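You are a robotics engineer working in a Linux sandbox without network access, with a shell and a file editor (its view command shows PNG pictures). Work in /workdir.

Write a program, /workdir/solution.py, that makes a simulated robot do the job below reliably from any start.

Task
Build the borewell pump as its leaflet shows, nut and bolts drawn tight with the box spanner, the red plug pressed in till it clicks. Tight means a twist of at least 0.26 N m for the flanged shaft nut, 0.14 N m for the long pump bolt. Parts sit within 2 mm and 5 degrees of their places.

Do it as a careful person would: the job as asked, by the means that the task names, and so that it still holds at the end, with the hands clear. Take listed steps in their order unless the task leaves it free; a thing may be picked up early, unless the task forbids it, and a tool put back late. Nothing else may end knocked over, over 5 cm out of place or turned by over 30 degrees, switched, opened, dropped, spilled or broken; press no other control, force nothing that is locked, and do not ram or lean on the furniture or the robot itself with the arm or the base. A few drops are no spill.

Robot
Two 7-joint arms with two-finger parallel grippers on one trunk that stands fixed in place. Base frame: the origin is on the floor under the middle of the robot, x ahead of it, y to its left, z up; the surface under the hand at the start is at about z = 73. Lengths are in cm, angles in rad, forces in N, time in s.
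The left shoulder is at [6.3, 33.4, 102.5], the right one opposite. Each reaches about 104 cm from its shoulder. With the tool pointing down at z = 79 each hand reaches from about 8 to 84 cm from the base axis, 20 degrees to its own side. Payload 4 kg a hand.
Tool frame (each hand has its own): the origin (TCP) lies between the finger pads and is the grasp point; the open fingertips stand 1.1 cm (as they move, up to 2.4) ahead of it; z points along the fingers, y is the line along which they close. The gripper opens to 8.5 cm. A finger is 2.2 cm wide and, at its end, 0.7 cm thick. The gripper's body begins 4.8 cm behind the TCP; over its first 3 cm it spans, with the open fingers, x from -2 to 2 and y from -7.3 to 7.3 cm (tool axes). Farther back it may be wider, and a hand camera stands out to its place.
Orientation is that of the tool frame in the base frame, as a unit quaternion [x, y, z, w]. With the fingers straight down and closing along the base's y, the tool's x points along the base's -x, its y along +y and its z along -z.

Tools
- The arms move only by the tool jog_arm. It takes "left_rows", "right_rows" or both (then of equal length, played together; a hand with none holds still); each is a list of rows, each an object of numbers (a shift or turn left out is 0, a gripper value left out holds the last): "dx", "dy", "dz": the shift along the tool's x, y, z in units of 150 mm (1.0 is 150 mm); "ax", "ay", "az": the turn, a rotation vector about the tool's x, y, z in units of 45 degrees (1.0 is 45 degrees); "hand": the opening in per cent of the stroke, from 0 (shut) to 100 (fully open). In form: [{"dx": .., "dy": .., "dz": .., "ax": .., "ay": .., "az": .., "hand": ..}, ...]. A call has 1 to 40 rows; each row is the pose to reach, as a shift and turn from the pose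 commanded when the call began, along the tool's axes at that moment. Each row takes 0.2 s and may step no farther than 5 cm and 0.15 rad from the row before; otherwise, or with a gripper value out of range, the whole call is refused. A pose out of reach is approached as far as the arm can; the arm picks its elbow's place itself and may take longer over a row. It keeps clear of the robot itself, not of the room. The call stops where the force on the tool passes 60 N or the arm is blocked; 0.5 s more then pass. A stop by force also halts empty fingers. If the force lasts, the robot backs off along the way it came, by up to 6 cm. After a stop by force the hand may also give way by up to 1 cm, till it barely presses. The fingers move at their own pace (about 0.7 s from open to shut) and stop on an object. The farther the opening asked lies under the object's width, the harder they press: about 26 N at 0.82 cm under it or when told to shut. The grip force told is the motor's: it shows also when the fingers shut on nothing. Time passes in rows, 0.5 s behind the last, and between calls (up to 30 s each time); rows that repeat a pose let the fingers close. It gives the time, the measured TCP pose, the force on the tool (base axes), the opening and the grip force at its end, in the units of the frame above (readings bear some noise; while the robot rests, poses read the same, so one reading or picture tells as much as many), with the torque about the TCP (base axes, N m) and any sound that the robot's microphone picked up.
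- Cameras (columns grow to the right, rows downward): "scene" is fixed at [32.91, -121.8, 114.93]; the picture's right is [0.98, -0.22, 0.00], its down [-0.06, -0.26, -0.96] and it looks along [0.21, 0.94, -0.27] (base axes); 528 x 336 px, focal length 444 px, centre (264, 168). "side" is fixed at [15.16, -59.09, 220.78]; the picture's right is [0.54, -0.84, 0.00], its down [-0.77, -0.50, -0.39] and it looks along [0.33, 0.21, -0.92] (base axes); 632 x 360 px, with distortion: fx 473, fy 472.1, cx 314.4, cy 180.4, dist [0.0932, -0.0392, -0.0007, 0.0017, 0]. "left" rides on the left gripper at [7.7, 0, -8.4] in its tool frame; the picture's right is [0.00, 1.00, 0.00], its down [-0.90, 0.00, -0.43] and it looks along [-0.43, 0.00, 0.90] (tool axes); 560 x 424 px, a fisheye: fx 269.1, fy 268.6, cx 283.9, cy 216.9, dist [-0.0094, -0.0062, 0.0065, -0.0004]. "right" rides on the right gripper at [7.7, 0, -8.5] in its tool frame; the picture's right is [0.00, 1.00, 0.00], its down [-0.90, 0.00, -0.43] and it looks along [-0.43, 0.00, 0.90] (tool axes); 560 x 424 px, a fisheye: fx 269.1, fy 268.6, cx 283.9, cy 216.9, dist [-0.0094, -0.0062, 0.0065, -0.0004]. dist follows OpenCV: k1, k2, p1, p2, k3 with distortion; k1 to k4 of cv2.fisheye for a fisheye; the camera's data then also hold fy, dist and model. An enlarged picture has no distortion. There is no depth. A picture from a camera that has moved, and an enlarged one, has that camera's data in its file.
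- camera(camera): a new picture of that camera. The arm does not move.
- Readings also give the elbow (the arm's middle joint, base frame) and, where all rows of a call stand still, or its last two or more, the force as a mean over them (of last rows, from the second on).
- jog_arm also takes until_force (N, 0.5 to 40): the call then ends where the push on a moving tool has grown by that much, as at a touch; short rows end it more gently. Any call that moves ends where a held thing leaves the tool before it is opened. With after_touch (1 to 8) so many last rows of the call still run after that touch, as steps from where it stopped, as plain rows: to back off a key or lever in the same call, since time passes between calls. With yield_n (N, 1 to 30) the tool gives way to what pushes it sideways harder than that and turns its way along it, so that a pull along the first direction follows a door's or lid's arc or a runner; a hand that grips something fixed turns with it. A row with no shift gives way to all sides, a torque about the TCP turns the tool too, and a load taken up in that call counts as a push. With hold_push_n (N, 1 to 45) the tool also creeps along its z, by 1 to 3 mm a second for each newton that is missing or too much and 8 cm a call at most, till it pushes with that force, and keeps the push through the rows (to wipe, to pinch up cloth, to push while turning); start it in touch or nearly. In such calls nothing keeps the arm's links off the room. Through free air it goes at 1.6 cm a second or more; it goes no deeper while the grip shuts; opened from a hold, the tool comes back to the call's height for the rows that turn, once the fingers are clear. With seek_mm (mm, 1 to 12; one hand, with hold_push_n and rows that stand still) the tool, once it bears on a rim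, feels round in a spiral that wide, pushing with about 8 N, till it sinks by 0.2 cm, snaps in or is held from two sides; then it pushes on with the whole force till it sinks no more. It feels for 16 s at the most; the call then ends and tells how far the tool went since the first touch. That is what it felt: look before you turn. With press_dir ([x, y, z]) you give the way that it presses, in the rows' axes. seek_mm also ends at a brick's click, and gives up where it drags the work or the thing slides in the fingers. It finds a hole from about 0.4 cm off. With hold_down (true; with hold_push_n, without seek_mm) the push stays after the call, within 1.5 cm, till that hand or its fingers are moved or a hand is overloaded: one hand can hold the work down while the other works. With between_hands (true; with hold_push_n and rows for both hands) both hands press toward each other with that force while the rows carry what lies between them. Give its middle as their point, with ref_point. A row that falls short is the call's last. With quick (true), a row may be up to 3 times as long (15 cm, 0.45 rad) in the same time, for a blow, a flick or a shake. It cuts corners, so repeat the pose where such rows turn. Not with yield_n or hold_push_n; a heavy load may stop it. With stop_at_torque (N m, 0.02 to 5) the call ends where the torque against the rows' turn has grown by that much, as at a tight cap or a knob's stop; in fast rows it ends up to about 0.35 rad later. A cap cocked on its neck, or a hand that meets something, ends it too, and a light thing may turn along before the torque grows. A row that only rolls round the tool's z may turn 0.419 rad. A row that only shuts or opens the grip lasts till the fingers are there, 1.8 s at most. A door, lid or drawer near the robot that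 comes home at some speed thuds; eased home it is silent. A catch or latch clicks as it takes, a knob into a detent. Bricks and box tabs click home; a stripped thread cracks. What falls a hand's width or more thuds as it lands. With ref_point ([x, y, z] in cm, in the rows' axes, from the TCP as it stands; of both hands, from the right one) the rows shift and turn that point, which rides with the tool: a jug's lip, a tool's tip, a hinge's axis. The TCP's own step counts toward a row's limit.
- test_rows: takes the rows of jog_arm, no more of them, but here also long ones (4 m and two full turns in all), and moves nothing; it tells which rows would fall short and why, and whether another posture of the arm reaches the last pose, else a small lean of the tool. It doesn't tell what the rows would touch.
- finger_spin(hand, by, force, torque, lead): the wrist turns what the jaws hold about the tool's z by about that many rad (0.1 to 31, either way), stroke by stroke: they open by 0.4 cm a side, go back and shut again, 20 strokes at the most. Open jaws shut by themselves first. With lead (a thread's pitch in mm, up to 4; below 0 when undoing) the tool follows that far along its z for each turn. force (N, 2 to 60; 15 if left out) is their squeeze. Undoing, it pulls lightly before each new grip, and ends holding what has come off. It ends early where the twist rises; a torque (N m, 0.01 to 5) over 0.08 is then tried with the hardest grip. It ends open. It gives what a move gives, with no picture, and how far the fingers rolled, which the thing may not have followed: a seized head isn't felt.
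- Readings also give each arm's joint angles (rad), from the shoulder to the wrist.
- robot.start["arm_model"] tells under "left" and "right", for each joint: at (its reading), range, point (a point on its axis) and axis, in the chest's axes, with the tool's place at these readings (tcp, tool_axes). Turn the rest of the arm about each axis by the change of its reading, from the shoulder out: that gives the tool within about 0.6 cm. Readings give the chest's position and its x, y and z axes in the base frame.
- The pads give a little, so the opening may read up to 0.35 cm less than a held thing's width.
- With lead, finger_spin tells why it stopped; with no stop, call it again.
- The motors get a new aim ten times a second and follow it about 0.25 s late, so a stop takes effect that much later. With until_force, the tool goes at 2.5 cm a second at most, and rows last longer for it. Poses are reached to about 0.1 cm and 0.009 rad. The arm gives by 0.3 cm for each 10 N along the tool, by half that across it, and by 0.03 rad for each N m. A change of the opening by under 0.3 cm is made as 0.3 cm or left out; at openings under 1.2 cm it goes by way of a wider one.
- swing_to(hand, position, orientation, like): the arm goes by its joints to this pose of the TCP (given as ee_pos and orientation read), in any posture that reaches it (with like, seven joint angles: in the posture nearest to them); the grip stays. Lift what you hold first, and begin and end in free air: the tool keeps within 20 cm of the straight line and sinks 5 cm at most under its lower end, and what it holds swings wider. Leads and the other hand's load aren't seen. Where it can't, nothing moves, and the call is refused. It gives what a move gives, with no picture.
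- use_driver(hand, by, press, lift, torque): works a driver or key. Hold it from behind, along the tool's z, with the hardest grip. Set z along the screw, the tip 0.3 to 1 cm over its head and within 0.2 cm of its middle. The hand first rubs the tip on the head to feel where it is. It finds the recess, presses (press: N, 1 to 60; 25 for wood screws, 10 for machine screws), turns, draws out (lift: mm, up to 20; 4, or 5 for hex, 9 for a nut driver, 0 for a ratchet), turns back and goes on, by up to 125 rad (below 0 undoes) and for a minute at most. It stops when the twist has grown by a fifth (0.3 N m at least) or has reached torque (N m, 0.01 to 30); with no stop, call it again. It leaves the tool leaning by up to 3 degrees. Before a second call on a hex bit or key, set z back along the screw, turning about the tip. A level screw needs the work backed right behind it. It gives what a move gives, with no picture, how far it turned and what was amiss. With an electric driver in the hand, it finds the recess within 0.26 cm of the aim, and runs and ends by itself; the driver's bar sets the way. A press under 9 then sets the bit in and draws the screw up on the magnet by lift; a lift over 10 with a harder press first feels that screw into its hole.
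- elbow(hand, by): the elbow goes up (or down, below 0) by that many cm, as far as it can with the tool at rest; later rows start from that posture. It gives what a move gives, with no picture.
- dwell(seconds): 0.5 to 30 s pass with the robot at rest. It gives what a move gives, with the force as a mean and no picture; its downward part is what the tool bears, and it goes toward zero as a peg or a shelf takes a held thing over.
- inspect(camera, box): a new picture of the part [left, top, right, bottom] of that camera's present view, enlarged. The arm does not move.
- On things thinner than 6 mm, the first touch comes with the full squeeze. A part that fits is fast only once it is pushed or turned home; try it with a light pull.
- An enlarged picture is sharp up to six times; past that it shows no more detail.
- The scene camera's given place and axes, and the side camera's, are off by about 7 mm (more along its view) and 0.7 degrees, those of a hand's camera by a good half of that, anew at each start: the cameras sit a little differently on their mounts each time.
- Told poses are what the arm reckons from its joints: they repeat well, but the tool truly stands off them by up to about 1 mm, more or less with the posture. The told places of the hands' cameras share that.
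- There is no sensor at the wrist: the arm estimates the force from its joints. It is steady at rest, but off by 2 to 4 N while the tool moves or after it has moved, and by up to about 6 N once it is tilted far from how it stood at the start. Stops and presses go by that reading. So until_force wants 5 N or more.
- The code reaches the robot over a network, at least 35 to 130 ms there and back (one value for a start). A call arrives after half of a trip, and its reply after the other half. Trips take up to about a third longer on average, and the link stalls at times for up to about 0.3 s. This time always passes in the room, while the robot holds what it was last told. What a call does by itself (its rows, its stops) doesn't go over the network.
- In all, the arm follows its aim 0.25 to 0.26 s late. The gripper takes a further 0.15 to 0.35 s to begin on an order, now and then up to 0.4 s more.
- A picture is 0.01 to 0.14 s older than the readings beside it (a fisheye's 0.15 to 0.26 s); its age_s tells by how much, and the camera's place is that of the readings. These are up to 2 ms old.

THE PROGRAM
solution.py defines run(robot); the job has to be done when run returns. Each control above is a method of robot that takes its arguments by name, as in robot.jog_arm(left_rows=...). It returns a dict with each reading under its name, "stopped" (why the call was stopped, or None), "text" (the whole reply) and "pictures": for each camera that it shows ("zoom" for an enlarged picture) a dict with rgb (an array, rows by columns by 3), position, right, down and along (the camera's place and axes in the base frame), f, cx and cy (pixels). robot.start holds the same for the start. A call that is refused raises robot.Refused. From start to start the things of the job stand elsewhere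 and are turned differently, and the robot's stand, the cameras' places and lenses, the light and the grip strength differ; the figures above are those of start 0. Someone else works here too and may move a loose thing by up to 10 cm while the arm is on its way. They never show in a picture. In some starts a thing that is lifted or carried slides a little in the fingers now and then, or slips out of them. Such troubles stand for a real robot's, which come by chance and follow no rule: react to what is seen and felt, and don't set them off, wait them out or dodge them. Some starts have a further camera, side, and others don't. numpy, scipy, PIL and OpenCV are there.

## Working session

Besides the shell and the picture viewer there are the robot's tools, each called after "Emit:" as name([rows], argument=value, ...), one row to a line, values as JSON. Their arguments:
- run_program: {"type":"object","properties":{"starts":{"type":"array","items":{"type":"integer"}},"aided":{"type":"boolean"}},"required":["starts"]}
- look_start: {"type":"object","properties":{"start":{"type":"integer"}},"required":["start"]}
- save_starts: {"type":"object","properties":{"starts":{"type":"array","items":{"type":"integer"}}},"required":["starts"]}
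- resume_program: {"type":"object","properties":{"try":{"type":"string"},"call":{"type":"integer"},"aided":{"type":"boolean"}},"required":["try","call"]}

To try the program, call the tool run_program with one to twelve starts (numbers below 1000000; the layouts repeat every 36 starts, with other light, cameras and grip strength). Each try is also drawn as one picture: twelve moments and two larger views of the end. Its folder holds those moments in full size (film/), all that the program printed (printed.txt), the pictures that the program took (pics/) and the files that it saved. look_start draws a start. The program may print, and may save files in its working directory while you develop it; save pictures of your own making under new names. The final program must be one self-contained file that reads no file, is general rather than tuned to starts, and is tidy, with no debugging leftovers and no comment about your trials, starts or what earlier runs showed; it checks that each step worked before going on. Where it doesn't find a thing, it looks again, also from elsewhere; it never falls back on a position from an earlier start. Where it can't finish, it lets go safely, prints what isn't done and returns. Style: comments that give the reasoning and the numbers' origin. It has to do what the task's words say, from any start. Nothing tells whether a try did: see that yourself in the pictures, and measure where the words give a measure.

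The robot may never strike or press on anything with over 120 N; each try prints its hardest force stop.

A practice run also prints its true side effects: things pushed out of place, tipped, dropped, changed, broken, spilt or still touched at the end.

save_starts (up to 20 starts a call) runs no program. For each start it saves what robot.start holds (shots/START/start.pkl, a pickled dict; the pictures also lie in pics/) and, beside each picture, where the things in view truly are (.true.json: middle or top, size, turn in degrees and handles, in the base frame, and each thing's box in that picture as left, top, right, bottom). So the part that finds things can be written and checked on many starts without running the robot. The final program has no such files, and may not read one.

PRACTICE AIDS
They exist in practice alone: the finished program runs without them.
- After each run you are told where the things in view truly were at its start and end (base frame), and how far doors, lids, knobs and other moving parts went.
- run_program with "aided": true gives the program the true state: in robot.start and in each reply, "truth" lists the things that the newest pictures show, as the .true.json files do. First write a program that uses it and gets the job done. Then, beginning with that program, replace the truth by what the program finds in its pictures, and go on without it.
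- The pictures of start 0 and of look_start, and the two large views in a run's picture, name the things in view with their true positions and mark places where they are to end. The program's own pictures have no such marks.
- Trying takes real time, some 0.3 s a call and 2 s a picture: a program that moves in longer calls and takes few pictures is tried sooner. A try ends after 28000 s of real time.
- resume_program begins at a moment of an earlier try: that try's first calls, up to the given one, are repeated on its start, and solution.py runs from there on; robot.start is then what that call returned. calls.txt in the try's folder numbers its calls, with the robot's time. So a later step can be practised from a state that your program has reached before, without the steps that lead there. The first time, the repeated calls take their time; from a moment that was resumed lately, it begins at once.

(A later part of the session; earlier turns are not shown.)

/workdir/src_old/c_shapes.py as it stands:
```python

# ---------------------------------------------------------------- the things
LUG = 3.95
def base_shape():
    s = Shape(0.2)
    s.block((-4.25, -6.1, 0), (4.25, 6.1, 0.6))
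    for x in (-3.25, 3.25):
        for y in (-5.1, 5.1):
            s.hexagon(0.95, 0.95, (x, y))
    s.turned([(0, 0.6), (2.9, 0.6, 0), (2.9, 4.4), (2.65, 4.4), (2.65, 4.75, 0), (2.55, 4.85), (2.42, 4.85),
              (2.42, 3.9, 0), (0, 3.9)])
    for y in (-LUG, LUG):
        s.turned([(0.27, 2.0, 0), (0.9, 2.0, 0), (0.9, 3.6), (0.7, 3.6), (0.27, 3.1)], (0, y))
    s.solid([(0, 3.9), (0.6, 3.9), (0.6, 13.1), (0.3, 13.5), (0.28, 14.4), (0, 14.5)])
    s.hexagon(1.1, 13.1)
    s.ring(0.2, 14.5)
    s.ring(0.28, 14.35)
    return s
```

```bash
cd /workdir && cat src/a_head.py src/b_vision.py
```

```text
"""Builds the borewell pump of the leaflet."""
import itertools
import math

import cv2
import numpy as np
from scipy.optimize import least_squares
from scipy.spatial.transform import Rotation

UP = np.array([0.0, 0.0, 1.0])
DEG = math.pi / 180


class Trouble(Exception):
    """A step cannot be done; the text says why."""


class Slipped(Trouble):
    """What the fingers held has left them."""


# ---------------------------------------------------------------- poses

def spin(vector):
    return Rotation.from_rotvec(vector).as_matrix()


def about_z(angle):
    return spin(UP * angle)


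def wrap(angle, period=2 * math.pi):
    return (angle + period / 2) % period - period / 2


def unit(v):
    return v / (np.linalg.norm(v, axis=-1, keepdims=True) + 1e-12)


def level(heading):
    return np.array([math.cos(heading), math.sin(heading), 0.0])


def swing_onto(a, b):
    """The least turn that takes the unit vector a to b."""
    axis = np.cross(a, b)
    if np.linalg.norm(axis) < 1e-9:
        axis = np.cross(a, [0.6, 0.8, 0.0])
    return spin(unit(axis) * math.atan2(np.linalg.norm(np.cross(a, b)), a @ b))


class Pose:
    """A place p and axes R (columns). a @ b chains poses; a(points) maps points out of a."""

    def __init__(self, p, R=None):
        self.p = np.array(p, float)
        self.R = np.eye(3) if R is None else np.array(R, float)

    def __matmul__(self, other):
        return Pose(self.p + self.R @ other.p, self.R @ other.R)

    def __call__(self, points):
        return np.asarray(points, float) @ self.R.T + self.p

    def inv(self):
        return Pose(-self.R.T @ self.p, self.R.T)

    def moved(self, shift):
        return Pose(self.p + shift, self.R)

    def nudged(self, by):
        """Shifted by by[:3] and turned on the spot by the rotation vector by[3:]."""
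        return Pose(self.p + by[:3], spin(by[3:]) @ self.R)

    def beyond(self, other):
        """The shift and turn that nudge the other pose onto this one."""
        return np.r_[self.p - other.p, Rotation.from_matrix(self.R @ other.R.T).as_rotvec()]

    def turned(self, R, pivot):
        return Pose(pivot + R @ (self.p - pivot), R @ self.R)

    @property
    def yaw(self):
        return math.atan2(self.R[1, 0], self.R[0, 0])

    @property
    def tilt(self):
        return math.acos(np.clip(self.R[2, 2], -1, 1))


def hand_axes(heading, lean):
    """Tool axes with the camera's side toward `heading` and the fingers leaning that way."""
    out = level(heading)
    x = out * math.cos(lean) + UP * math.sin(lean)
    z = out * math.sin(lean) - UP * math.cos(lean)
    return np.column_stack([x, np.cross(z, x), z])


def fingertip(opening):
    """How far the fingertips stand ahead of the TCP: they swing on links 5.7 cm long, from
    1.1 cm when open to 2.4 cm when shut."""
    return math.sqrt(5.715 ** 2 - (min(opening, 8.5) / 2 - 0.56) ** 2) - 3.26


# ---------------------------------------------------------------- fitting shapes to pictures

DARK = 25  # Grey levels added before colours are compared by ratio, to drown the grain of dark areas.
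FAINT = 0.035  # A relative colour step of this size is as likely grain or wood as a part's edge.


class Shape:
    """The edges of a thing in its own frame, and the solids that hide them from a camera."""

    def __init__(self, gap=0.12):
        self.gap = gap
        # Per edge point: its place, the edge's direction, and a place just off the surface.
        self.pts, self.tan, self.off = np.zeros((3, 0, 3))
        self.solids, self.boxes, self.walls, self.lumps = [], [], [], []

    def add(self, pts, tan, out):
        self.pts, self.tan = np.vstack([self.pts, pts]), np.vstack([self.tan, tan])
        self.off = np.vstack([self.off, pts + 0.035 * out])
        return self

    def ring(self, r, z, at=(0, 0), out=(1, 1)):
        a = np.linspace(0, 2 * math.pi, int(np.clip(6.3 * r / self.gap, 20, 90)), endpoint=False)
        radial = np.c_[np.cos(a), np.sin(a), 0 * a]
        return self.add(np.r_[at, z] + r * radial, np.cross(UP, radial), out[0] * radial + out[1] * UP)

    def line(self, a, b, out):
        n = int(np.clip(np.linalg.norm(np.subtract(b, a)) / self.gap, 4, 30))
        pts = a + np.outer(np.arange(1, n + 1) / (n + 1), np.subtract(b, a))
        return self.add(pts, np.tile(unit(np.subtract(b, a)), (n, 1)), np.array(out))

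    def loop(self, corners, out=(1, 1)):
        """A level polygon, its corners given counter-clockwise."""
        for a, b in zip(corners, np.roll(corners, -1, axis=0)):
            self.line(a, b, out[0] * np.cross(unit(b - a), UP) + out[1] * UP)
        return self

    def hexagon(self, flats, z, at=(0, 0), phase=0.0, out=(1, 1)):
        return self.loop(hex_corners(flats, z, at, phase), out)

    def solid(self, profile, at=(0, 0)):
        """A turned body from its (radius, height) outline, rastered at 0.1 mm."""
        outline = np.array([corner[:2] for corner in profile], float)
        low = outline[:, 1].min() - 0.01
        cells = np.round((outline - [0, low]) * 100).astype(np.int32)
        grid = np.zeros((cells[:, 1].max() + 2, cells[:, 0].max() + 2), np.uint8)
        self.solids.append((cv2.fillPoly(grid, [cells], 1) > 0, low, at))
        return self

    def turned(self, profile, at=(0, 0)):
        """A turned body, outlined counter-clockwise. Each corner gives a ring (bar those with a
        third entry, which hardly show), and each outer wall a silhouette."""
        outline = np.array([corner[:2] for corner in profile], float)
        sides = unit(outline - np.roll(outline, 1, axis=0))
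        for i, (r, z) in enumerate(outline):
            run = sides[i] + sides[(i + 1) % len(sides)]
            if r > 0 and len(profile[i]) == 2:
                self.ring(r, z, at, (run[1], -run[0]))
            if r == outline[i - 1, 0] > 0 and z - outline[i - 1, 1] > 0.45:
                self.walls.append((r, outline[i - 1, 1], z, at))
        return self.solid(profile, at)

    def screen(self, low, high):
        """A box that only hides edges."""
        self.boxes.append((np.array(low), np.array(high)))
        return self

    def block(self, low, high):
        """A box, by the edges of its top."""
        (x0, y0, _), (x1, y1, z) = low, high
        return self.screen(low, high).loop(np.array([(x0, y0, z), (x1, y0, z), (x1, y1, z), (x0, y1, z)]))

    def lump(self, middle, half, bevel):
        """A box with bevelled edges, of which only the outline shows."""
        signs = np.stack(np.meshgrid(*[(-1, 1)] * 3), -1).reshape(-1, 1, 3)
        self.lumps.append((middle + signs * (np.array(half) - bevel * (1 - np.eye(3)))).reshape(-1, 3))
        return self.screen(np.subtract(middle, half) + bevel / 2 + 0.02, np.add(middle, half) - bevel / 2 - 0.02)

    def stacked(self, other, z):
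        """Adds another shape, raised by z."""
        up = z * UP
        self.pts, self.off = np.vstack([self.pts, other.pts + up]), np.vstack([self.off, other.off + up])
        self.tan = np.vstack([self.tan, other.tan])
        self.solids += [(grid, low + z, at) for grid, low, at in other.solids]
        self.walls += [(r, z0 + z, z1 + z, at) for r, z0, z1, at in other.walls]
        return self

    def edges(self, eye):
        """The edge points and their directions that can be seen from `eye` (own frame)."""
        pts, tan, off = [self.pts], [self.tan], [self.off]
        for r, z0, z1, at in self.walls:
            out = eye[:2] - at
            if np.linalg.norm(out) > 1.5 * r:
                z = np.linspace(z0, z1, int(np.clip((z1 - z0) / self.gap, 4, 60)))[1:-1]
                for side in (-1, 1):
                    radial = level(math.atan2(out[1], out[0]) + side * math.acos(r / np.linalg.norm(out)))
                    pts.append(np.r_[at, 0] + r * radial + np.outer(z, UP))
                    tan.append(np.tile(UP, (len(z), 1)))
                    off.append(pts[-1] + 0.035 * radial)
        for corners in self.lumps:
            rays = (corners - eye) @ swing_onto(UP, unit(corners.mean(0) - eye))
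            rim = corners[cv2.convexHull(np.float32(rays[:, :2] / rays[:, 2:]), returnPoints=False).ravel()]
            for a, b in zip(rim, np.roll(rim, 1, axis=0)):
                pts.append(np.linspace(a, b, int(np.linalg.norm(b - a) / self.gap) + 2)[1:-1])
                tan.append(np.tile(unit(b - a), (len(pts[-1]), 1)))
                off.append(pts[-1])
        seen = ~self.hides(np.vstack(off), eye)
        return np.vstack(pts)[seen], np.vstack(tan)[seen]

    def hides(self, pts, eye):
        steps = np.r_[np.arange(0.05, 2.5, 0.07), np.arange(2.5, 15, 0.25)].astype(np.float32)
        x, y, z = (pts.T.astype(np.float32)[..., None]
                   + unit(eye - pts).T.astype(np.float32)[..., None] * steps)
        hidden = np.zeros(len(pts), bool)
        for grid, low, at in self.solids:
            col = np.minimum(np.hypot(x - at[0], y - at[1]) * 100 + 0.5, grid.shape[1] - 1)
            row = np.clip((z - low) * 100 + 0.5, 0, grid.shape[0] - 1)
            hidden |= grid[row.astype(np.int32), col.astype(np.int32)].any(1)
        for low, high in self.boxes:
            hidden |= crosses_box(pts, eye, low, high)
        return hidden


def hex_corners(flats, z, at=(0, 0), phase=0.0):
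    a = phase + np.arange(6) * math.pi / 3
    r = flats / math.sqrt(3)
    return np.c_[at[0] + r * np.cos(a), at[1] + r * np.sin(a), z + 0 * a]


def crosses_box(pts, eye, low, high):
    d = eye - pts
    d = np.where(np.abs(d) < 1e-9, 1e-9, d)
    a, b = (low - pts) / d, (high - pts) / d
    return np.maximum(np.minimum(a, b).max(1), 0) < np.minimum(np.maximum(a, b).min(1), 1)


def gripper_boxes(opening):
    """Boxes in the tool frame round the pads, their links and the body, which block the view."""
    h, tip = opening / 2, fingertip(opening)
    boxes = [((-2, -7.5, -15), (2, 7.5, -4.7))]
    for half, y0, y1, z0, z1 in ((1.17, h - 0.05, h + 1.4, tip - 3.9, tip + 0.07),
                                 (2.0, min(h, 0.5 * h + 0.3), h + 3.4, -4.8, tip - 3.7)):
        boxes += [((-half, y0, z0), (half, y1, z1)), ((-half, -y1, z0), (half, -y0, z1))]
    return np.array(boxes, float)


class View:
    """One picture of a hand camera. `fix` is how the camera truly sits against its told pose."""

    def __init__(self, picture, fix=None, tool=None, opening=8.5):
        self.rgb = np.asarray(picture['rgb'])
        axes = np.column_stack([picture['right'], picture['down'], picture['along']])
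        self.told = Pose(picture['position'], Rotation.from_matrix(axes).as_matrix())
        self.cam = self.told if fix is None else self.told @ fix
        self.f = np.array([picture['f'], picture.get('fy', picture['f'])], float)
        # The told centre counts from the corner of the first pixel, arrays from its middle.
        self.centre = np.array([picture['cx'], picture['cy']], float) - 0.5
        self.dist = picture['dist'] if picture.get('model') == 'fisheye' else None
        self.tool, self.opening, self.screen = tool, opening, None  # A screen is a shape and pose in the way.
        self.size = np.array(self.rgb.shape[1::-1])
        self.soft, self.fields = {}, {}

    def project(self, pts, cam=None):
        x = (cam or self.cam).inv()(pts)
        if self.dist is None:
            return x[..., :2] / np.maximum(x[..., 2:], 0.1) * self.f + self.centre
        r = np.hypot(x[..., 0], x[..., 1]) + 1e-9
        t = np.arctan2(r, x[..., 2])
        t = t * (1 + sum(k * t ** (2 * i + 2) for i, k in enumerate(self.dist)))
        return x[..., :2] * (t / r)[..., None] * self.f + self.centre

    def scale(self, point):
        """Pixels per cm at a point."""
        d = self.cam.inv()(point)
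        return self.f[0] / max(d[2] if self.dist is None else np.linalg.norm(d), 1.0)

    def shows(self, pts):
        uv = self.project(pts)
        seen = ((uv > 4) & (uv < self.size - 5)).all(1)
        if self.tool is not None:
            back = self.tool.inv()
            for low, high in gripper_boxes(self.opening):
                seen &= ~crosses_box(back(pts), back(self.cam.p), low, high)
        if self.screen is not None:
            shape, pose = self.screen
            seen &= ~shape.hides(pose.inv()(pts), pose.inv()(self.cam.p))
        return seen

    def smooth(self, blur):
        if blur not in self.soft:
            self.soft[blur] = cv2.GaussianBlur(self.rgb.astype(np.float32), (0, 0), blur) + DARK
        return self.soft[blur]

    def edge_points(self, shape, pose):
        pts, tan = shape.edges(pose.inv()(self.cam.p))
        seen = self.shows(pose(pts))
        return pts[seen], tan[seen]

    def normals(self, pose, pts, tan):
        uv = self.project(pose(pts))
        along = unit(self.project(pose(pts + 0.01 * tan)) - uv)
        return uv, np.c_[-along[:, 1], along[:, 0]]

    def contrast(self, uv, normal, offsets, blur):
        """The colour step across each model edge at the given offsets from it, as a share of
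        the brightness there, so that an edge counts the same in dim and in bright light."""
        along = np.c_[normal[:, 1], -normal[:, 0]]
        sides = []
        for side in (-0.6 * blur, 0.6 * blur):
            at = uv[:, None] + normal[:, None] * (offsets + side)[:, None]
            sides.append(sum(cv2.remap(self.smooth(blur), np.float32(at + along[:, None] * slide * blur),
                                       None, cv2.INTER_LINEAR, borderMode=cv2.BORDER_REPLICATE)
                             for slide in (-1.5, 0, 1.5)))
        return np.linalg.norm((sides[1] - sides[0]) / sides[0].mean(1, keepdims=True), axis=2)

    def match(self, uv, normal, reach, blur):
        """For each model edge point the offset to the likeliest picture edge, and its weight."""
        step = max(0.5, reach / 10)
        offsets = np.arange(-round(reach / step) - 1, round(reach / step) + 2) * step
        c = self.contrast(uv, normal, offsets, blur)
        a, b, d = c[:, :-2], c[:, 1:-1], c[:, 2:]
        firm = b ** 2 / (b ** 2 + FAINT ** 2)
        merit = ((b >= a) & (b > d)) * firm * b ** 0.3 * np.exp(-(offsets[1:-1] / reach) ** 2 * 1.5)
        pick = np.arange(len(uv)), merit.argmax(1)
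        between = 0.5 * (a - d)[pick] / np.minimum((a - 2 * b + d)[pick], -1e-9)
        return offsets[1:-1][pick[1]] + np.clip(between, -0.5, 0.5) * step, firm[pick] * (merit[pick] > 0)


def edge_field(image, blur):
    """Per pixel a complex number: its size (0 to 1) tells how sure an edge is there, its angle is
    twice that of the edge's normal. A strong edge counts little more than a clear one."""
    gx, gy = (cv2.Sobel(np.log(image), cv2.CV_32F, *d) * (0.15 * blur) for d in ((1, 0), (0, 1)))
    size = np.sqrt((gx * gx + gy * gy).sum(2)) + 1e-9
    return ((gx + 1j * gy) ** 2).sum(2) / size / (size + 3 * FAINT)


def slide(view, shape, pose, span, free):
    """Slides the shape's outline over the picture by up to `span` cm, along the directions in
    the columns of `free`; gives the best score and pose."""
    pts, tan = view.edge_points(shape, pose)
    if len(pts) < 15:
        return 0.0, pose
    keep = np.linspace(0, len(pts) - 1, min(len(pts), 260)).astype(int)
    uv, normal = view.normals(pose, pts[keep], tan[keep])
    middle = pose(pts.mean(0))
    scale = view.scale(middle)
    step = max(1.0, 0.035 * scale, span * scale / 30)
    blur = max(1.0, round(1.6 * step) / 2)
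    if blur not in view.fields:
        view.fields[blur] = np.pad(edge_field(view.smooth(blur), blur), 1)
    n = int(span * scale / step) + 1
    grid = np.stack(np.meshgrid(*[np.arange(-n, n + 1) * step] * 2), -1).reshape(-1, 2)
    at = np.clip(np.rint(uv[:, None] + grid + 1).astype(np.int32), 0, view.size + 1)
    agree = (view.fields[blur][at[..., 1], at[..., 0]] * ((normal @ [1, -1j]) ** 2)[:, None]).real
    score = np.maximum(agree, -0.1).mean(0)
    slope = (view.project(middle + 0.001 * free.T) - view.project(middle)).T * 1000
    return score.max(), pose.moved(free @ np.linalg.pinv(slope) @ grid[score.argmax()])


class Fit:
    """A fitted pose. `score` is the share of the model's visible edges that the picture shows;
    `cov` is the covariance of its shift and turn in the base axes."""

    def __init__(self, pose, score=0.0, cov=None):
        self.pose, self.score, self.cov = pose, score, cov


def leeway(shift, turn, axes=np.eye(3), pivot=(0, 0, 0)):
    """How far a pose may be off, in cm along and degrees about the given axes, as a 6 x 6 root
    of its covariance. 0 holds that freedom fast. It turns about a point `pivot` away from it."""
    spread = np.kron(np.eye(2), axes) * np.r_[np.ones(3) * shift, np.ones(3) * turn * DEG]
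    spread[:3, 3:] = np.cross(pivot, spread[3:, 3:].T).T
    return spread


def refine(views, shape, pose, spread, start=0.08):
    """Draws the shape's edges onto those of the pictures by weighted Gauss-Newton steps.
    `start` is the distance in cm from which edges are first drawn in."""
    total = np.zeros(6)
    for stage, reach_cm in enumerate((start, start * 0.7, 0.045, 0.03, 0.02, 0.02)):
        if stage % 2 == 0:
            seen = [view.edge_points(shape, pose) for view in views]
        rows, misses, weights, gates = [], [], [], []
        for view, (pts, tan) in zip(views, seen):
            if len(pts) < 15:
                continue
            world = pose(pts)
            reach = max(1.6, reach_cm * view.scale(world.mean(0)))
            uv, normal = view.normals(pose, pts, tan)
            miss, weight = view.match(uv, normal, reach, max(1.0, round(reach / 2.5) / 2))
            slope = np.stack([((view.project(world + 0.01 * e) - uv) * normal).sum(1) * 100
                              for e in np.eye(3)], 1)
            rows.append(np.c_[slope, np.cross(world - pose.p, slope)])
            misses.append(miss)
            weights.append(weight)
            gates.append(np.full(len(pts), reach / 2.5))
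        if not rows:
            return Fit(pose)
        J, miss, weight, gate = np.vstack(rows) @ spread, *map(np.concatenate, (misses, weights, gates))
        step = np.zeros(6)
        for _ in range(4):
            # Neighbouring points err together, so about ten count as one reading.
            w = weight / (1 + ((miss - J @ step) / gate) ** 2) / gate ** 2 / 10
            information = J.T @ (J * w[:, None]) + np.eye(6)
            step = np.linalg.solve(information, J.T @ (w * miss) - total)
        total += step
        pose = pose.nudged(spread @ step)
    score = (weight * np.exp(-((miss - J @ step) / (1.6 * gate)) ** 2)).mean()
    return Fit(pose, float(score), spread @ np.linalg.solve(information, spread.T))


def locate(view, shape, guesses, span, spread, keep=2):
    """The best fit near any of the guessed poses, each searched `span` cm around."""
    found = sorted((slide(view, shape, pose, span, spread[:3, :3]) for pose in guesses), key=lambda pair: -pair[0])
    return max((refine([view], shape, pose, spread) for _, pose in found[:keep]), key=lambda fit: fit.score)
```

```bash
cd /workdir && cat src/c_shapes.py src/d_hand.py
```

```text
# ---------------------------------------------------------------- the things
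# Outlines are (radius, height) in cm from each thing's own underside, measured on the parts.

SOCKET = [(2.4, 0.48), (2.68, 0.48), (2.77, 0), (2.9, 0)]
LUG = 4.0  # The bolts stand this far from the pump's axis.
SHANK = 15.73  # A bolt's length under its flange.
STUD = 14.69  # The height of the shaft's threaded end.


def spigot(z):
    """The rim of a casing part whose shoulder is at z; the next part's socket goes over it."""
    return [(2.9, z), (2.645, z), (2.645, z + 0.33), (2.524, z + 0.45), (2.4, z + 0.45)]


def base_shape():
    shape = Shape(0.2).block((-4.59, -6.6, 0), (4.59, 6.6, 0.55))
    for corner in ((3.5, 5.5), (-3.5, 5.5), (-3.5, -5.5), (3.5, -5.5)):
        shape.hexagon(1.04, 1.0, corner)
    shape.turned([(0, 0.55), (2.9, 0.55, 0)] + spigot(4.5) + [(2.4, 4.2, 0), (0, 4.2)])
    for y in (-LUG, LUG):
        shape.turned([(0.31, 2.7, 0), (0.895, 2.7), (0.895, 4.1), (0.67, 4.1), (0.31, 3.75)], (0, y))
    shape.solid([(0, 3.9), (0.55, 3.9), (0.55, 13.3), (0.28, 13.7), (0.28, 14.6), (0.17, STUD), (0, STUD)])
    for corner in hex_corners(1.11, 5.0):
        shape.line(corner, corner + 8 * UP, unit(corner * [1, 1, 0]))
    shape.gap = 0.06
    return shape.hexagon(1.11, 13.3).ring(0.2, STUD)


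def head_shape():
    shape = Shape().turned(SOCKET + [(2.9, 2.35), (2.65, 2.6), (1.64, 2.6), (1.64, 4.2), (1.4, 4.2),
                                     (1.3, 4.09), (1.3, 2.24), (2.4, 2.24, 0)])
    for y in (-LUG, LUG):
        shape.turned([(0.325, 0.5), (0.745, 0.5), (0.745, 2.6), (0.477, 2.6), (0.325, 2.44)], (0, y))
    return shape


def tube_shape():
    return Shape(0.1).turned([(0.5, 0, 0), (0.835, 0), (0.835, 2.2), (0.59, 2.2), (0.59, 7.8, 0), (0.5, 7.8, 0)])


def rack_shape():
    shape = Shape(0.25).block((-2.2, -8, 0), (2.2, 8, 4.4))
    for y, r in ((-4.7, 0.99), (1.7, 0.38), (6.2, 0.38)):
        shape.ring(r, 4.41, (0, y), (-1, 1))
    return shape


def leaflet_shape():
    """The leaflet's board: its foot runs along y, and it leans back toward x at 60 degrees."""
    shape = Shape(1.0)
    left, right, up = np.array([-1.5, 21.3, 0.05]), np.array([-1.5, -21.3, 0.05]), np.array([15, 0, 26])
    return shape.line(left, right, UP).line(left, left + up, UP).line(right, right + up, UP)


def outline(bulk, grown=0.0):
    """Points round a bulk's foot, counter-clockwise."""
    a = (np.arange(32) + 0.5) * math.pi / 16
    out = np.c_[np.cos(a), np.sin(a), 0 * a]
    return np.sign(out) * [bulk[0], bulk[1], 0] + out * (bulk[2] + grown)


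def outside(points, bulk):
    """How far points lie outside of a bulk as seen from above, in its own frame."""
    beyond = np.abs(points[..., :2]) - bulk[:2]
    return np.linalg.norm(np.maximum(beyond, 0), axis=-1) + np.minimum(beyond.max(-1), 0) - bulk[2]


class Thing:
    """One thing on the table. `loose` ones are still to be fitted, and others may move them."""

    def __init__(self, kind, pose, loose=False):
        self.kind, self.pose, self.loose = kind, pose, loose

    @property
    def blocks(self):
        return [(self.pose @ Pose([*at, 0]), bulk) for at, bulk in self.kind.blocks]


class Kind:
    """One sort of thing.
    bulk: the room that it takes, a box of half sizes x and y grown by a radius, and its height.
    colour: log(red / green), log(blue / green) and log(green), each less the table's; taken so,
    they stay the same in any light. `face` is the height at which most of that colour shows.
    period: the turn in degrees after which it looks the same (0 if it is round).
    grip: the width across which the fingers take it, and the height that their tips keep.
    more: further bulks that rise from it, each with its place."""

    def __init__(self, name, shape, bulk, colour, face, period=0, grip=(0, 0), more=()):
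        self.name, self.shape, self.bulk, self.colour, self.face = name, shape, bulk, colour, face
        self.period, self.radius, self.height = period * DEG, bulk[2], bulk[3]
        self.width, self.floor = grip
        self.blocks = [((0, 0), bulk), *more]


BROWN, STEEL = (0.24, -0.08, -0.55), (-0.13, 0.2, 0.0)
BASE = Kind('base', base_shape(), (4.6, 6.6, 0, 0.55), (0.51, 0.04, -0.75), 0.55, 180,
            more=[((0, 0), (0, LUG, 0.9, 4.1)), ((0, 0), (0, 0, 2.9, 4.95)), ((0, 0), (0, 0, 0.64, STUD))])
RACK = Kind('rack', rack_shape(), (2.2, 8, 0, 4.4), BROWN, 3.5, 180)
TRAY = Kind('tray', Shape(0.25).block((-1.57, -4.5, 0), (1.57, 4.5, 0.6)), (1.57, 4.5, 0, 0.6), BROWN, 0.6, 180)
LEAFLET = Kind('leaflet', leaflet_shape(), (1.5, 21.3, 0, 2.6), (-0.14, 0.17, 0.5), 2.6, 90,
               more=[((8 + z * 0.29, 0), (10 - z * 0.29, 21.3, 0, z + 2)) for z in range(0, 26, 2)])
# In the hand the spanner is measured by its tube alone: its rounded handle would spoil the fit.
TUBE = tube_shape().screen((-3.3, -0.9, 7.7), (3.3, 0.9, 9.6))
SPANNER = Kind('spanner', tube_shape().lump((0, 0, 8.7), (3.2, 0.8, 0.9), 0.4),
               (3.2, 0.8, 0, 9.6), (0.08, -0.68, 0.2), 8.9, 180, (1.6, 6.8))
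WASHER = Kind('washer', Shape().turned([(0.69, 0), (1.5, 0), (1.5, 0.4), (0.756, 0.4, 0), (0.69, 0.32)]),
              (0, 0, 1.5, 0.4), (0.62, 0, -0.45), 0.4, 0, (3.0, -0.6))
IMPELLER = Kind('impeller',
                Shape().turned([(0.6, 0, 0), (1.3, 0), (1.3, 0.5), (2.25, 0.5), (2.25, 1.2), (0.9, 1.2),
                                (0.9, 2.0), (0.6, 2.0, 0)]).hexagon(1.16, 2.0, out=(-1, 1)),
                (0, 0, 2.25, 2.0), (-0.14, 0.22, -0.85), 1.0, 60, (4.5, 0.12))
BOWL = Kind('bowl', Shape().turned(SOCKET + spigot(2.0)).turned([(1, 1.49), (2.11, 1.49), (2.11, 1.6), (1, 1.6)]),
            (0, 0, 2.9, 2.45), (-0.09, 0.055, 0.28), 1.5, 0, (5.8, 0.25))
SLEEVE = Kind('sleeve', Shape().turned([(0.72, 0), (0.945, 0), (0.945, 1.2), (0.748, 1.2), (0.668, 1.1)]),
              (0, 0, 0.945, 1.2), BROWN, 0.7, 0, (1.89, 0.12))
NUT = Kind('nut', Shape(0.06).turned([(0.31, 0), (0.95, 0), (0.95, 0.11), (0.875, 0.23), (0.5, 0.23, 0),
                                      (0.5, 1.0, 0), (0.31, 1.0)]).hexagon(1.0, 1.0),
           (0, 0, 0.95, 1.0), STEEL, 0.3, 60, (1.0, 0.33))
VALVE = Kind('valve body', Shape().turned(SOCKET + spigot(3.4) + [(2.4, 2.95), (1.44, 2.95), (1.35, 2.82),
                                                                  (1.35, 2.6), (2.4, 2.6, 0)]),
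             (0, 0, 2.9, 3.85), STEEL, 2.4, 0, (5.8, 0.9))
POPPET = Kind('poppet',
              Shape().turned([(0, 0), (1.135, 0), (1.29, 0.15), (1.29, 0.6), (1.9, 0.6), (1.9, 0.8), (1.805, 0.8),
                              (1.805, 0.94), (1.65, 1.1), (0.64, 1.1), (0.64, 2.48), (0.54, 2.6), (0, 2.6)]),
              (0, 0, 1.9, 2.6), (-0.54, 0.69, -0.57), 1.0, 0, (1.28, 1.25))
HEAD = Kind('head', head_shape(), (0, 1.85, 2.9, 4.2), (0.12, -0.2, -0.35), 1.8, 180, (3.28, 2.75))
PLUG = Kind('plug', Shape().turned([(0, 0), (1.25, 0), (1.25, 0.65), (1.8, 0.65), (1.8, 1.6), (1.65, 1.75), (0, 1.75)]),
            (0, 0, 1.8, 1.75), (0.88, 0.16, -0.55), 1.3, 0, (3.6, 0.25))
BOLT = Kind('bolt', Shape(0.06).turned([(0, 0), (0.29, 0), (0.29, SHANK, 0), (0.65, SHANK), (0.65, SHANK + 0.12),
                                        (0.5, SHANK + 0.12, 0), (0.5, 16.6, 0), (0, 16.6)]).hexagon(1.0, 16.6),
            (0, 0, 0.65, 16.6), STEEL, 16.6, 60, (1.0, SHANK + 0.2))


# ---------------------------------------------------------------- one arm

UPPER_ARM, FOREARM, WRIST = 42.07, 31.43, 30.95  # Link lengths of the arm model; the last ends at the TCP.
STROKE = 8.5
PLUMB = 25.5 * DEG  # With the fingers leaning this much, the hand's camera looks straight down.


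class Hand:
    """An arm with its gripper and camera. `pose` is where the tool was last sent or seen: rows
    are reckoned from it, so that the noise of the readings stays out of the moves."""

    def __init__(self, robot, side):
        self.robot, self.side = robot, side
        self.read(robot.start)
        self.pose = self.measured
        self.lens = View(robot.start['pictures'][side])
        self.mounts = [self.measured.inv() @ self.lens.told]
        self.fix = Pose([0, 0, 0])
        chest = Pose(robot.start['chest position'], np.transpose(robot.start['chest axes']))
        self.shoulder = chest(robot.start['arm_model'][side]['point'][1])
        self.inward = -np.sign(self.shoulder[1])  # Headings grow toward the other arm by this sign.

    def read(self, reply):
        def own(key):
            return np.array(reply[f'{self.side}_{key}'], float)
        self.reply = reply
        self.measured = Pose(own('ee_pos'), Rotation.from_quat(own('orientation')).as_matrix())
        self.force, self.torque, self.joints = own('force'), own('wrist_torque'), own('joint angles')
        self.width = float(own('gripper_width'))
        return reply

    def said(self, words):
        return words in self.reply['text']

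    @property
    def mount(self):
        """The camera's told pose in the tool frame, as a mean over all pictures so far."""
        first = self.mounts[0]
        return first.nudged(np.median([mount.beyond(first) for mount in self.mounts], axis=0))

    def bearing(self, point):
        return math.atan2(point[1] - self.shoulder[1], point[0] - self.shoulder[0])

    def heading(self, pose):
        """The way that the camera's side faces, within half a turn of straight out from the
        shoulder; the wrist's dead zone lies at that half turn."""
        out = self.bearing(pose.p)
        return out + wrap(math.atan2(pose.R[0, 1], -pose.R[1, 1]) - out)

    def bend(self, pose):
        """How far the wrist bends at this pose with the elbow up; None if it is out of reach."""
        span = pose.p - WRIST * pose.R[:, 2] - self.shoulder
        d = np.linalg.norm(span)
        if not 27 < d < UPPER_ARM + FOREARM - 0.9:  # Near full stretch the arm gets inexact.
            return None
        along = (UPPER_ARM ** 2 - FOREARM ** 2 + d * d) / (2 * d)
        elbow = span * along / d + math.sqrt(UPPER_ARM ** 2 - along ** 2) * unit(UP - span * span[2] / d ** 2)
        bend = math.acos(np.clip(unit(span - elbow) @ pose.R[:, 2], -1, 1))
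        return bend if bend < 1.95 else None  # The joint ends at 2.04 rad.

    def glide(self, start, goal, step, turn=0.13):
        """Poses from start to goal, at most `step` cm and `turn` rad apart."""
        swivel = self.heading(goal) - self.heading(start)
        rest = Rotation.from_matrix(start.R.T @ about_z(-swivel) @ goal.R).as_rotvec()
        n = max(1, math.ceil(max(np.linalg.norm(goal.p - start.p) / step,
                                 (abs(swivel) + np.linalg.norm(rest)) / turn)))
        return [Pose(start.p + t * (goal.p - start.p), about_z(t * swivel) @ start.R @ spin(t * rest))
                for t in np.arange(1, n + 1) / n]

    def rows(self, poses, opening=None):
        rows = []
        for pose in poses:
            by = (self.pose.inv() @ pose).beyond(Pose([0, 0, 0])) / np.repeat([15, 45 * DEG], 3)
            rows.append(dict(zip(('dx', 'dy', 'dz', 'ax', 'ay', 'az'), by.tolist())))
            if opening is not None:
                rows[-1]['hand'] = float(np.clip(100 * opening / STROKE, 0, 100))
        return {self.side + '_rows': rows}

    def follow(self, poses, opening=None, **options):
        """Plays the poses as rows; False if the arm was stopped or fell short."""
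        for i in range(0, len(poses), 40):
            reply = self.read(self.robot.jog_arm(**self.rows(poses[i:i + 40], opening), **options))
            self.pose = poses[i:i + 40][-1]
            off = self.measured.beyond(self.pose)
            halted = reply['stopped'] or self.said('stopped in row')
            if halted or np.linalg.norm(off[:3]) > 0.6 or np.linalg.norm(off[3:]) > 0.04 or 'hold_push_n' in options:
                self.pose = self.measured
                return False
        return True

    def move(self, goal, step=2.0, **options):
        return self.follow(self.glide(self.pose, goal, step), **options)

    def shift(self, by, step=1.0, **options):
        return self.move(self.pose.moved(by), step, **options)

    def grip(self, opening):
        self.follow([self.pose], opening)
        return self.width

    def swing(self, goal):
        """Goes by the joints into the elbow-up posture, in which the wrist is far from its limits."""
        like = [-self.bearing(goal.p), 0.3, 0, 1.8, 0, 0.8, 0]
        self.read(self.robot.swing_to(hand=self.side, position=goal.p.tolist(), like=like,
                                      orientation=Rotation.from_matrix(goal.R).as_quat().tolist()))
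        self.pose = self.measured

    def aimed(self, eye, heading, lean=PLUMB):
        """The tool pose that puts the camera at `eye`."""
        R = hand_axes(heading, lean)
        return Pose(eye - R @ self.mount.p, R)

    def look(self, point=None, radius=0.0):
        """A picture, enlarged to `radius` cm around a point if one is given."""
        # Pictures lag by up to 0.26 s, so the arm has to have been at rest for that long.
        self.read(self.robot.dwell(seconds=0.5))
        if point is None:
            picture = self.robot.camera(camera=self.side)['pictures'][self.side]
        else:
            camera = self.pose @ self.mount @ self.fix
            size = self.lens.size
            half = self.lens.f[0] * radius / max(np.linalg.norm(point - camera.p), radius)
            half = int(np.clip(half, 40, size[1] // 2))
            u, v = np.clip(self.lens.project(point, camera), half, size - half).astype(int).tolist()
            reply = self.robot.inspect(camera=self.side, box=[u - half, v - half, u + half, v + half])
            picture = reply['pictures']['zoom']
        view = View(picture, self.fix, opening=self.width)
        self.mounts.append(self.measured.inv() @ view.told)
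        self.pose = view.tool = view.told @ self.mount.inv()
        return view
```

```bash
cd /workdir && cat src/e_calib.py src/f_survey.py src/g_room.py
```

```text
def calibrate(hand, base, travel):
    """Finds how the hand's camera truly sits, from views of the base with the hand turned and
    leaned in several ways: only the true mount makes them all agree. Gives the base's pose."""
    views = []
    for turn, lean in ((60, 25), (90, 0), (30, 48), (0, 25), (-35, 25), (-60, 48), (-70, 25), (-90, 0), (0, 0)):
        R = hand_axes(hand.bearing(base.p) + turn * DEG * hand.inward, lean * DEG)
        camera = R @ hand.mount.R
        tool = Pose(base.p + 5 * UP - 27 * camera[:, 2] - R @ hand.mount.p, R)
        if hand.bend(tool) is not None:
            travel(tool)
            views.append(hand.look(base.p + 5 * UP, 8.5))
    for span, loose in ((2.0, 0.6), (0.3, 0.3)):
        fits = []
        for view in views:
            view.cam = view.told @ hand.fix
            guesses = [base.moved(k * loose * unit(view.cam.p - base.p)) for k in range(-3, 4)]
            fit = locate(view, BASE.shape, guesses, span, leeway(loose, 1.0), 3)
            if fit.score > 0.4:
                # The told pose of the tool is itself off by some 0.5 mm and 0.07 degrees.
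                noise = fit.cov + leeway(0.05, 0.07) ** 2
                fits.append((view.told, view.cam.inv() @ fit.pose, np.linalg.inv(np.linalg.cholesky(noise))))
        if len(fits) < 4:
            raise Trouble('the base does not show clearly enough to set the camera by')

        def unpack(x):
            return Pose(x[:3], spin(x[3:6])), Pose(base.p + x[6:9], about_z(base.yaw + x[9]))

        def misfit(x):
            fix, pose = unpack(x)
            prior = x[:6] / np.repeat([0.6, 0.6 * DEG], 3)  # How far the cameras are said to be off.
            return np.concatenate([prior] + [white @ (told @ fix @ seen).beyond(pose) for told, seen, white in fits])

        hand.fix, base = unpack(least_squares(misfit, np.zeros(10), loss='soft_l1', f_scale=2).x)
    return base


# ---------------------------------------------------------------- finding things by their colour

GRAIN = 0.2  # cm per cell of the maps.


class Survey:
    """Maps of the table from a round of pictures, out to the reach of the arm."""

    def __init__(self, views, table):
        self.views, self.table = views, table
        self.cells = np.dstack(np.meshgrid(np.arange(15, 97, GRAIN), np.arange(-95, 40, GRAIN), 0.0))
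        self.open = [np.ones(view.rgb.shape[:2], np.float32) for view in views]
        self.tints = []
        for view in views:
            log = np.log(view.smooth(0.6))
            tint = np.dstack([log[..., 0] - log[..., 1], log[..., 2] - log[..., 1], log[..., 1]])
            uv, weight = self.lookup(view, table)
            under = cv2.remap(tint, uv, None, cv2.INTER_LINEAR)
            self.tints.append(tint - np.median(under[weight > 0.1], axis=0))  # Most of it is bare table.
        # How unlike the table each pixel is: wood varies far more in brightness than in hue.
        self.odd = [np.linalg.norm(tint / np.float32([0.03, 0.04, 0.3]), axis=2) for tint in self.tints]
        # Things are sought only on the table top: within the hull of the widest stretch of wood.
        wood = np.uint8(self.mosaic([np.float32(odd < 3) for odd in self.odd], table) > 0.6)
        stretches, _ = cv2.findContours(cv2.erode(wood, None, iterations=4), cv2.RETR_EXTERNAL, cv2.CHAIN_APPROX_NONE)
        self.free = cv2.fillConvexPoly(0 * wood, cv2.convexHull(max(stretches, key=cv2.contourArea)), 1) > 0

    def lookup(self, view, z):
        """The pixel of each cell at height z, and how well the view shows it."""
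        places = self.cells[2::5, 2::5] + z * UP
        flat = places.reshape(-1, 3)
        weight = view.shows(flat) * np.clip(1 - np.hypot(*(flat - view.cam.p)[:, :2].T) / 42, 0, 1) ** 2
        return [cv2.resize(np.float32(a), self.cells.shape[1::-1])
                for a in (view.project(places), cv2.erode(weight.reshape(places.shape[:2]), None))]

    def mosaic(self, images, z):
        total, weights = 0, 1e-4
        for view, image, unhidden in zip(self.views, images, self.open):
            uv, weight = self.lookup(view, z)
            weight *= cv2.remap(unhidden, uv, None, cv2.INTER_LINEAR)
            total, weights = total + weight * cv2.remap(image, uv, None, cv2.INTER_LINEAR), weights + weight
        return total / weights

    def likeness(self, colour, z):
        """Per cell, the share of the pictures in which it has this colour rather than the table's."""
        spread = np.float32(np.abs(colour) * 0.15 + [0.035, 0.035, 0.22])
        owns = [np.linalg.norm((tint - np.float32(colour)) / spread, axis=2) for tint in self.tints]
        return self.mosaic([np.clip((odd - own) / 1.5, 0, 1) * np.clip(3.2 - own, 0, 1)
                            for odd, own in zip(self.odd, owns)], z)

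    def claim(self, thing):
        """Marks a thing as explained: nothing else is sought where it stands, nor in its pixels."""
        for pose, bulk in thing.blocks:
            self.free &= outside(pose.inv()(self.cells), bulk) > 0.4
            foot = pose(outline(bulk, 0.3))
            foot = np.vstack(np.linspace(foot, np.roll(foot, 1, axis=0), 8))  # The lens bends long sides.
            for view, unhidden in zip(self.views, self.open):
                uv = view.project(np.vstack([foot, foot + (bulk[3] + 0.2) * pose.R[:, 2]]))
                cv2.fillConvexPoly(unhidden, cv2.convexHull(np.int32(np.rint(uv))), 0)

    def sightings(self, kind, count=1, lift=0.0, least=0.2):
        """The best places where the kind's colour fills its outline and bare wood surrounds it."""
        like = self.likeness(kind.colour, self.table + lift + kind.face) * self.free
        around = like + 0.5 * self.mosaic([np.clip(odd - 2.5, 0, 1) for odd in self.odd], self.table) * self.free
        half = int((math.hypot(*kind.bulk[:2]) + kind.radius + 2.5) / GRAIN)
        grid = np.dstack(np.meshgrid(*[np.arange(-half, half + 1) * GRAIN] * 2, 0.0))
        yaws = np.arange(-45 * DEG, kind.period - 45 * DEG, 4 * DEG) if kind.bulk[1] else [0.0]
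        scores = []
        for yaw in yaws:
            local = grid @ about_z(yaw)
            out = outside(local, kind.bulk)
            inside, band = out <= 0, (out > 0.7) & (out < 2.2)
            if kind is LEAFLET:  # Only its foot is sought; the rest of the board rises behind that.
                band &= local[..., 0] < kind.bulk[0]
            scores.append(cv2.filter2D(like, -1, inside / inside.sum()) - cv2.filter2D(around, -1, band / band.sum()))
        best, found = np.max(scores, axis=0), []
        while len(found) < count and best.max() > least:
            cell = np.unravel_index(best.argmax(), best.shape)
            yaw = yaws[np.argmax([score[cell] for score in scores])]
            found.append(Pose(self.cells[cell] + (self.table + lift) * UP, about_z(yaw)))
            found[-1].score = best.max()
            best[outside(found[-1].inv()(self.cells), kind.bulk) < kind.radius + 1] = -1
        return found

    def fixture(self, kind):
        """A big thing that stays put: found by its colour, then set right by its edges."""
        for pose in self.sightings(kind):
            fits = [refine(self.views, kind.shape, pose @ Pose([0, y, 0]), leeway([1, 1, 0], [0, 0, 4]), 0.6)
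                    for y in (-0.8, 0, 0.8)]
            best = max(fits, key=lambda fit: fit.score).pose
            return Thing(kind, refine(self.views, kind.shape, best, leeway([1, 1, 0], [0, 0, 4]), 0.3).pose)
        raise Trouble(f'the {kind.name} is nowhere to be seen')


# ---------------------------------------------------------------- keeping clear of things

def skin(low, high, gap):
    """Points on the faces of a box."""
    ticks = [np.linspace(a, b, int((b - a) / gap) + 2) for a, b in zip(low, high)]
    grid = np.stack(np.meshgrid(*ticks), -1).reshape(-1, 3)
    return grid[((grid == low) | (grid == high)).any(1)]


def hand_skin(opening):
    """Points on the hand, in the tool frame: finger, links and palm, then cameras and wrist."""
    h, tip = opening / 2, fingertip(opening)
    crank = 0.58 - math.asin((h - 0.56) / 5.715)  # The outer link runs from the finger's heel to a crank.
    link = np.linspace((0, h + 2.57, tip - 5.3), (0, 3.06 + 3.17 * math.cos(crank), -9 + 3.17 * math.sin(crank)), 6)
    half = np.vstack([skin((-1.1, h, tip - 0.7), (1.1, h + 0.7, tip), 0.4),
                      skin((-1.1, h, tip - 3.8), (1.1, h + 1.3, tip - 0.7), 0.6),
                      skin((-1.4, h, tip - 5.5), (1.4, h + 3.2, tip - 3.8), 0.8),
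                      *[skin(joint - (1.1, 1.8, 0.8), joint + (1.1, 0.8, 0.8), 1.2) for joint in link],
                      skin((-2, 0, -10), (2, 4.3, -4.8), 1.0), skin((-6, 0, -12.5), (-3.5, 2.5, -7.8), 1.3),
                      skin((3.5, 0, -12.8), (10.5, 1.9, -7.6), 1.3), skin((3.5, 0, -17.5), (8.7, 5.2, -12.8), 1.3)])
    wrist = [outline((0, 0, 4.8)) - z * UP for z in np.arange(9.5, WRIST + 5, 1.3)]
    return np.vstack([half, half * [1, -1, 1], *wrist])


class Room:
    """The things on the table. All of them stand on it, so a map of heights tells what is free."""
    CORNER, CELLS = np.array([-10.0, -130.0]), (1100, 750)

    def __init__(self):
        self.table = 73.0  # As told; the base's measured place replaces it.
        self.things = []

    def heights(self, margin, floor=0.0, but=None):
        """The map, with each thing grown by a margin and nothing lower than `floor` over the table."""
        tops = np.full(self.CELLS, self.table + floor, np.float32)
        blocks = [(pose([0, 0, bulk[3]])[2] + margin, pose, bulk)
                  for thing in self.things if thing is not but for pose, bulk in thing.blocks]
        for top, pose, bulk in sorted(blocks, key=lambda block: block[0]):
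            if top > self.table + floor:
                foot = outline(bulk, margin)
                cells = (pose(np.vstack([foot, foot + bulk[3] * UP]))[:, :2] - self.CORNER) / GRAIN
                cv2.fillConvexPoly(tops, cv2.convexHull(np.int32(np.rint(cells))), float(top))
        return tops

    def shortfall(self, tops, points):
        """By how much the points have to rise to clear the map."""
        col, row = np.clip(np.rint((points[:, :2] - self.CORNER) / GRAIN), 0, np.array(self.CELLS[::-1]) - 1).astype(int).T
        return (tops[row, col] - points[:, 2]).max()
```

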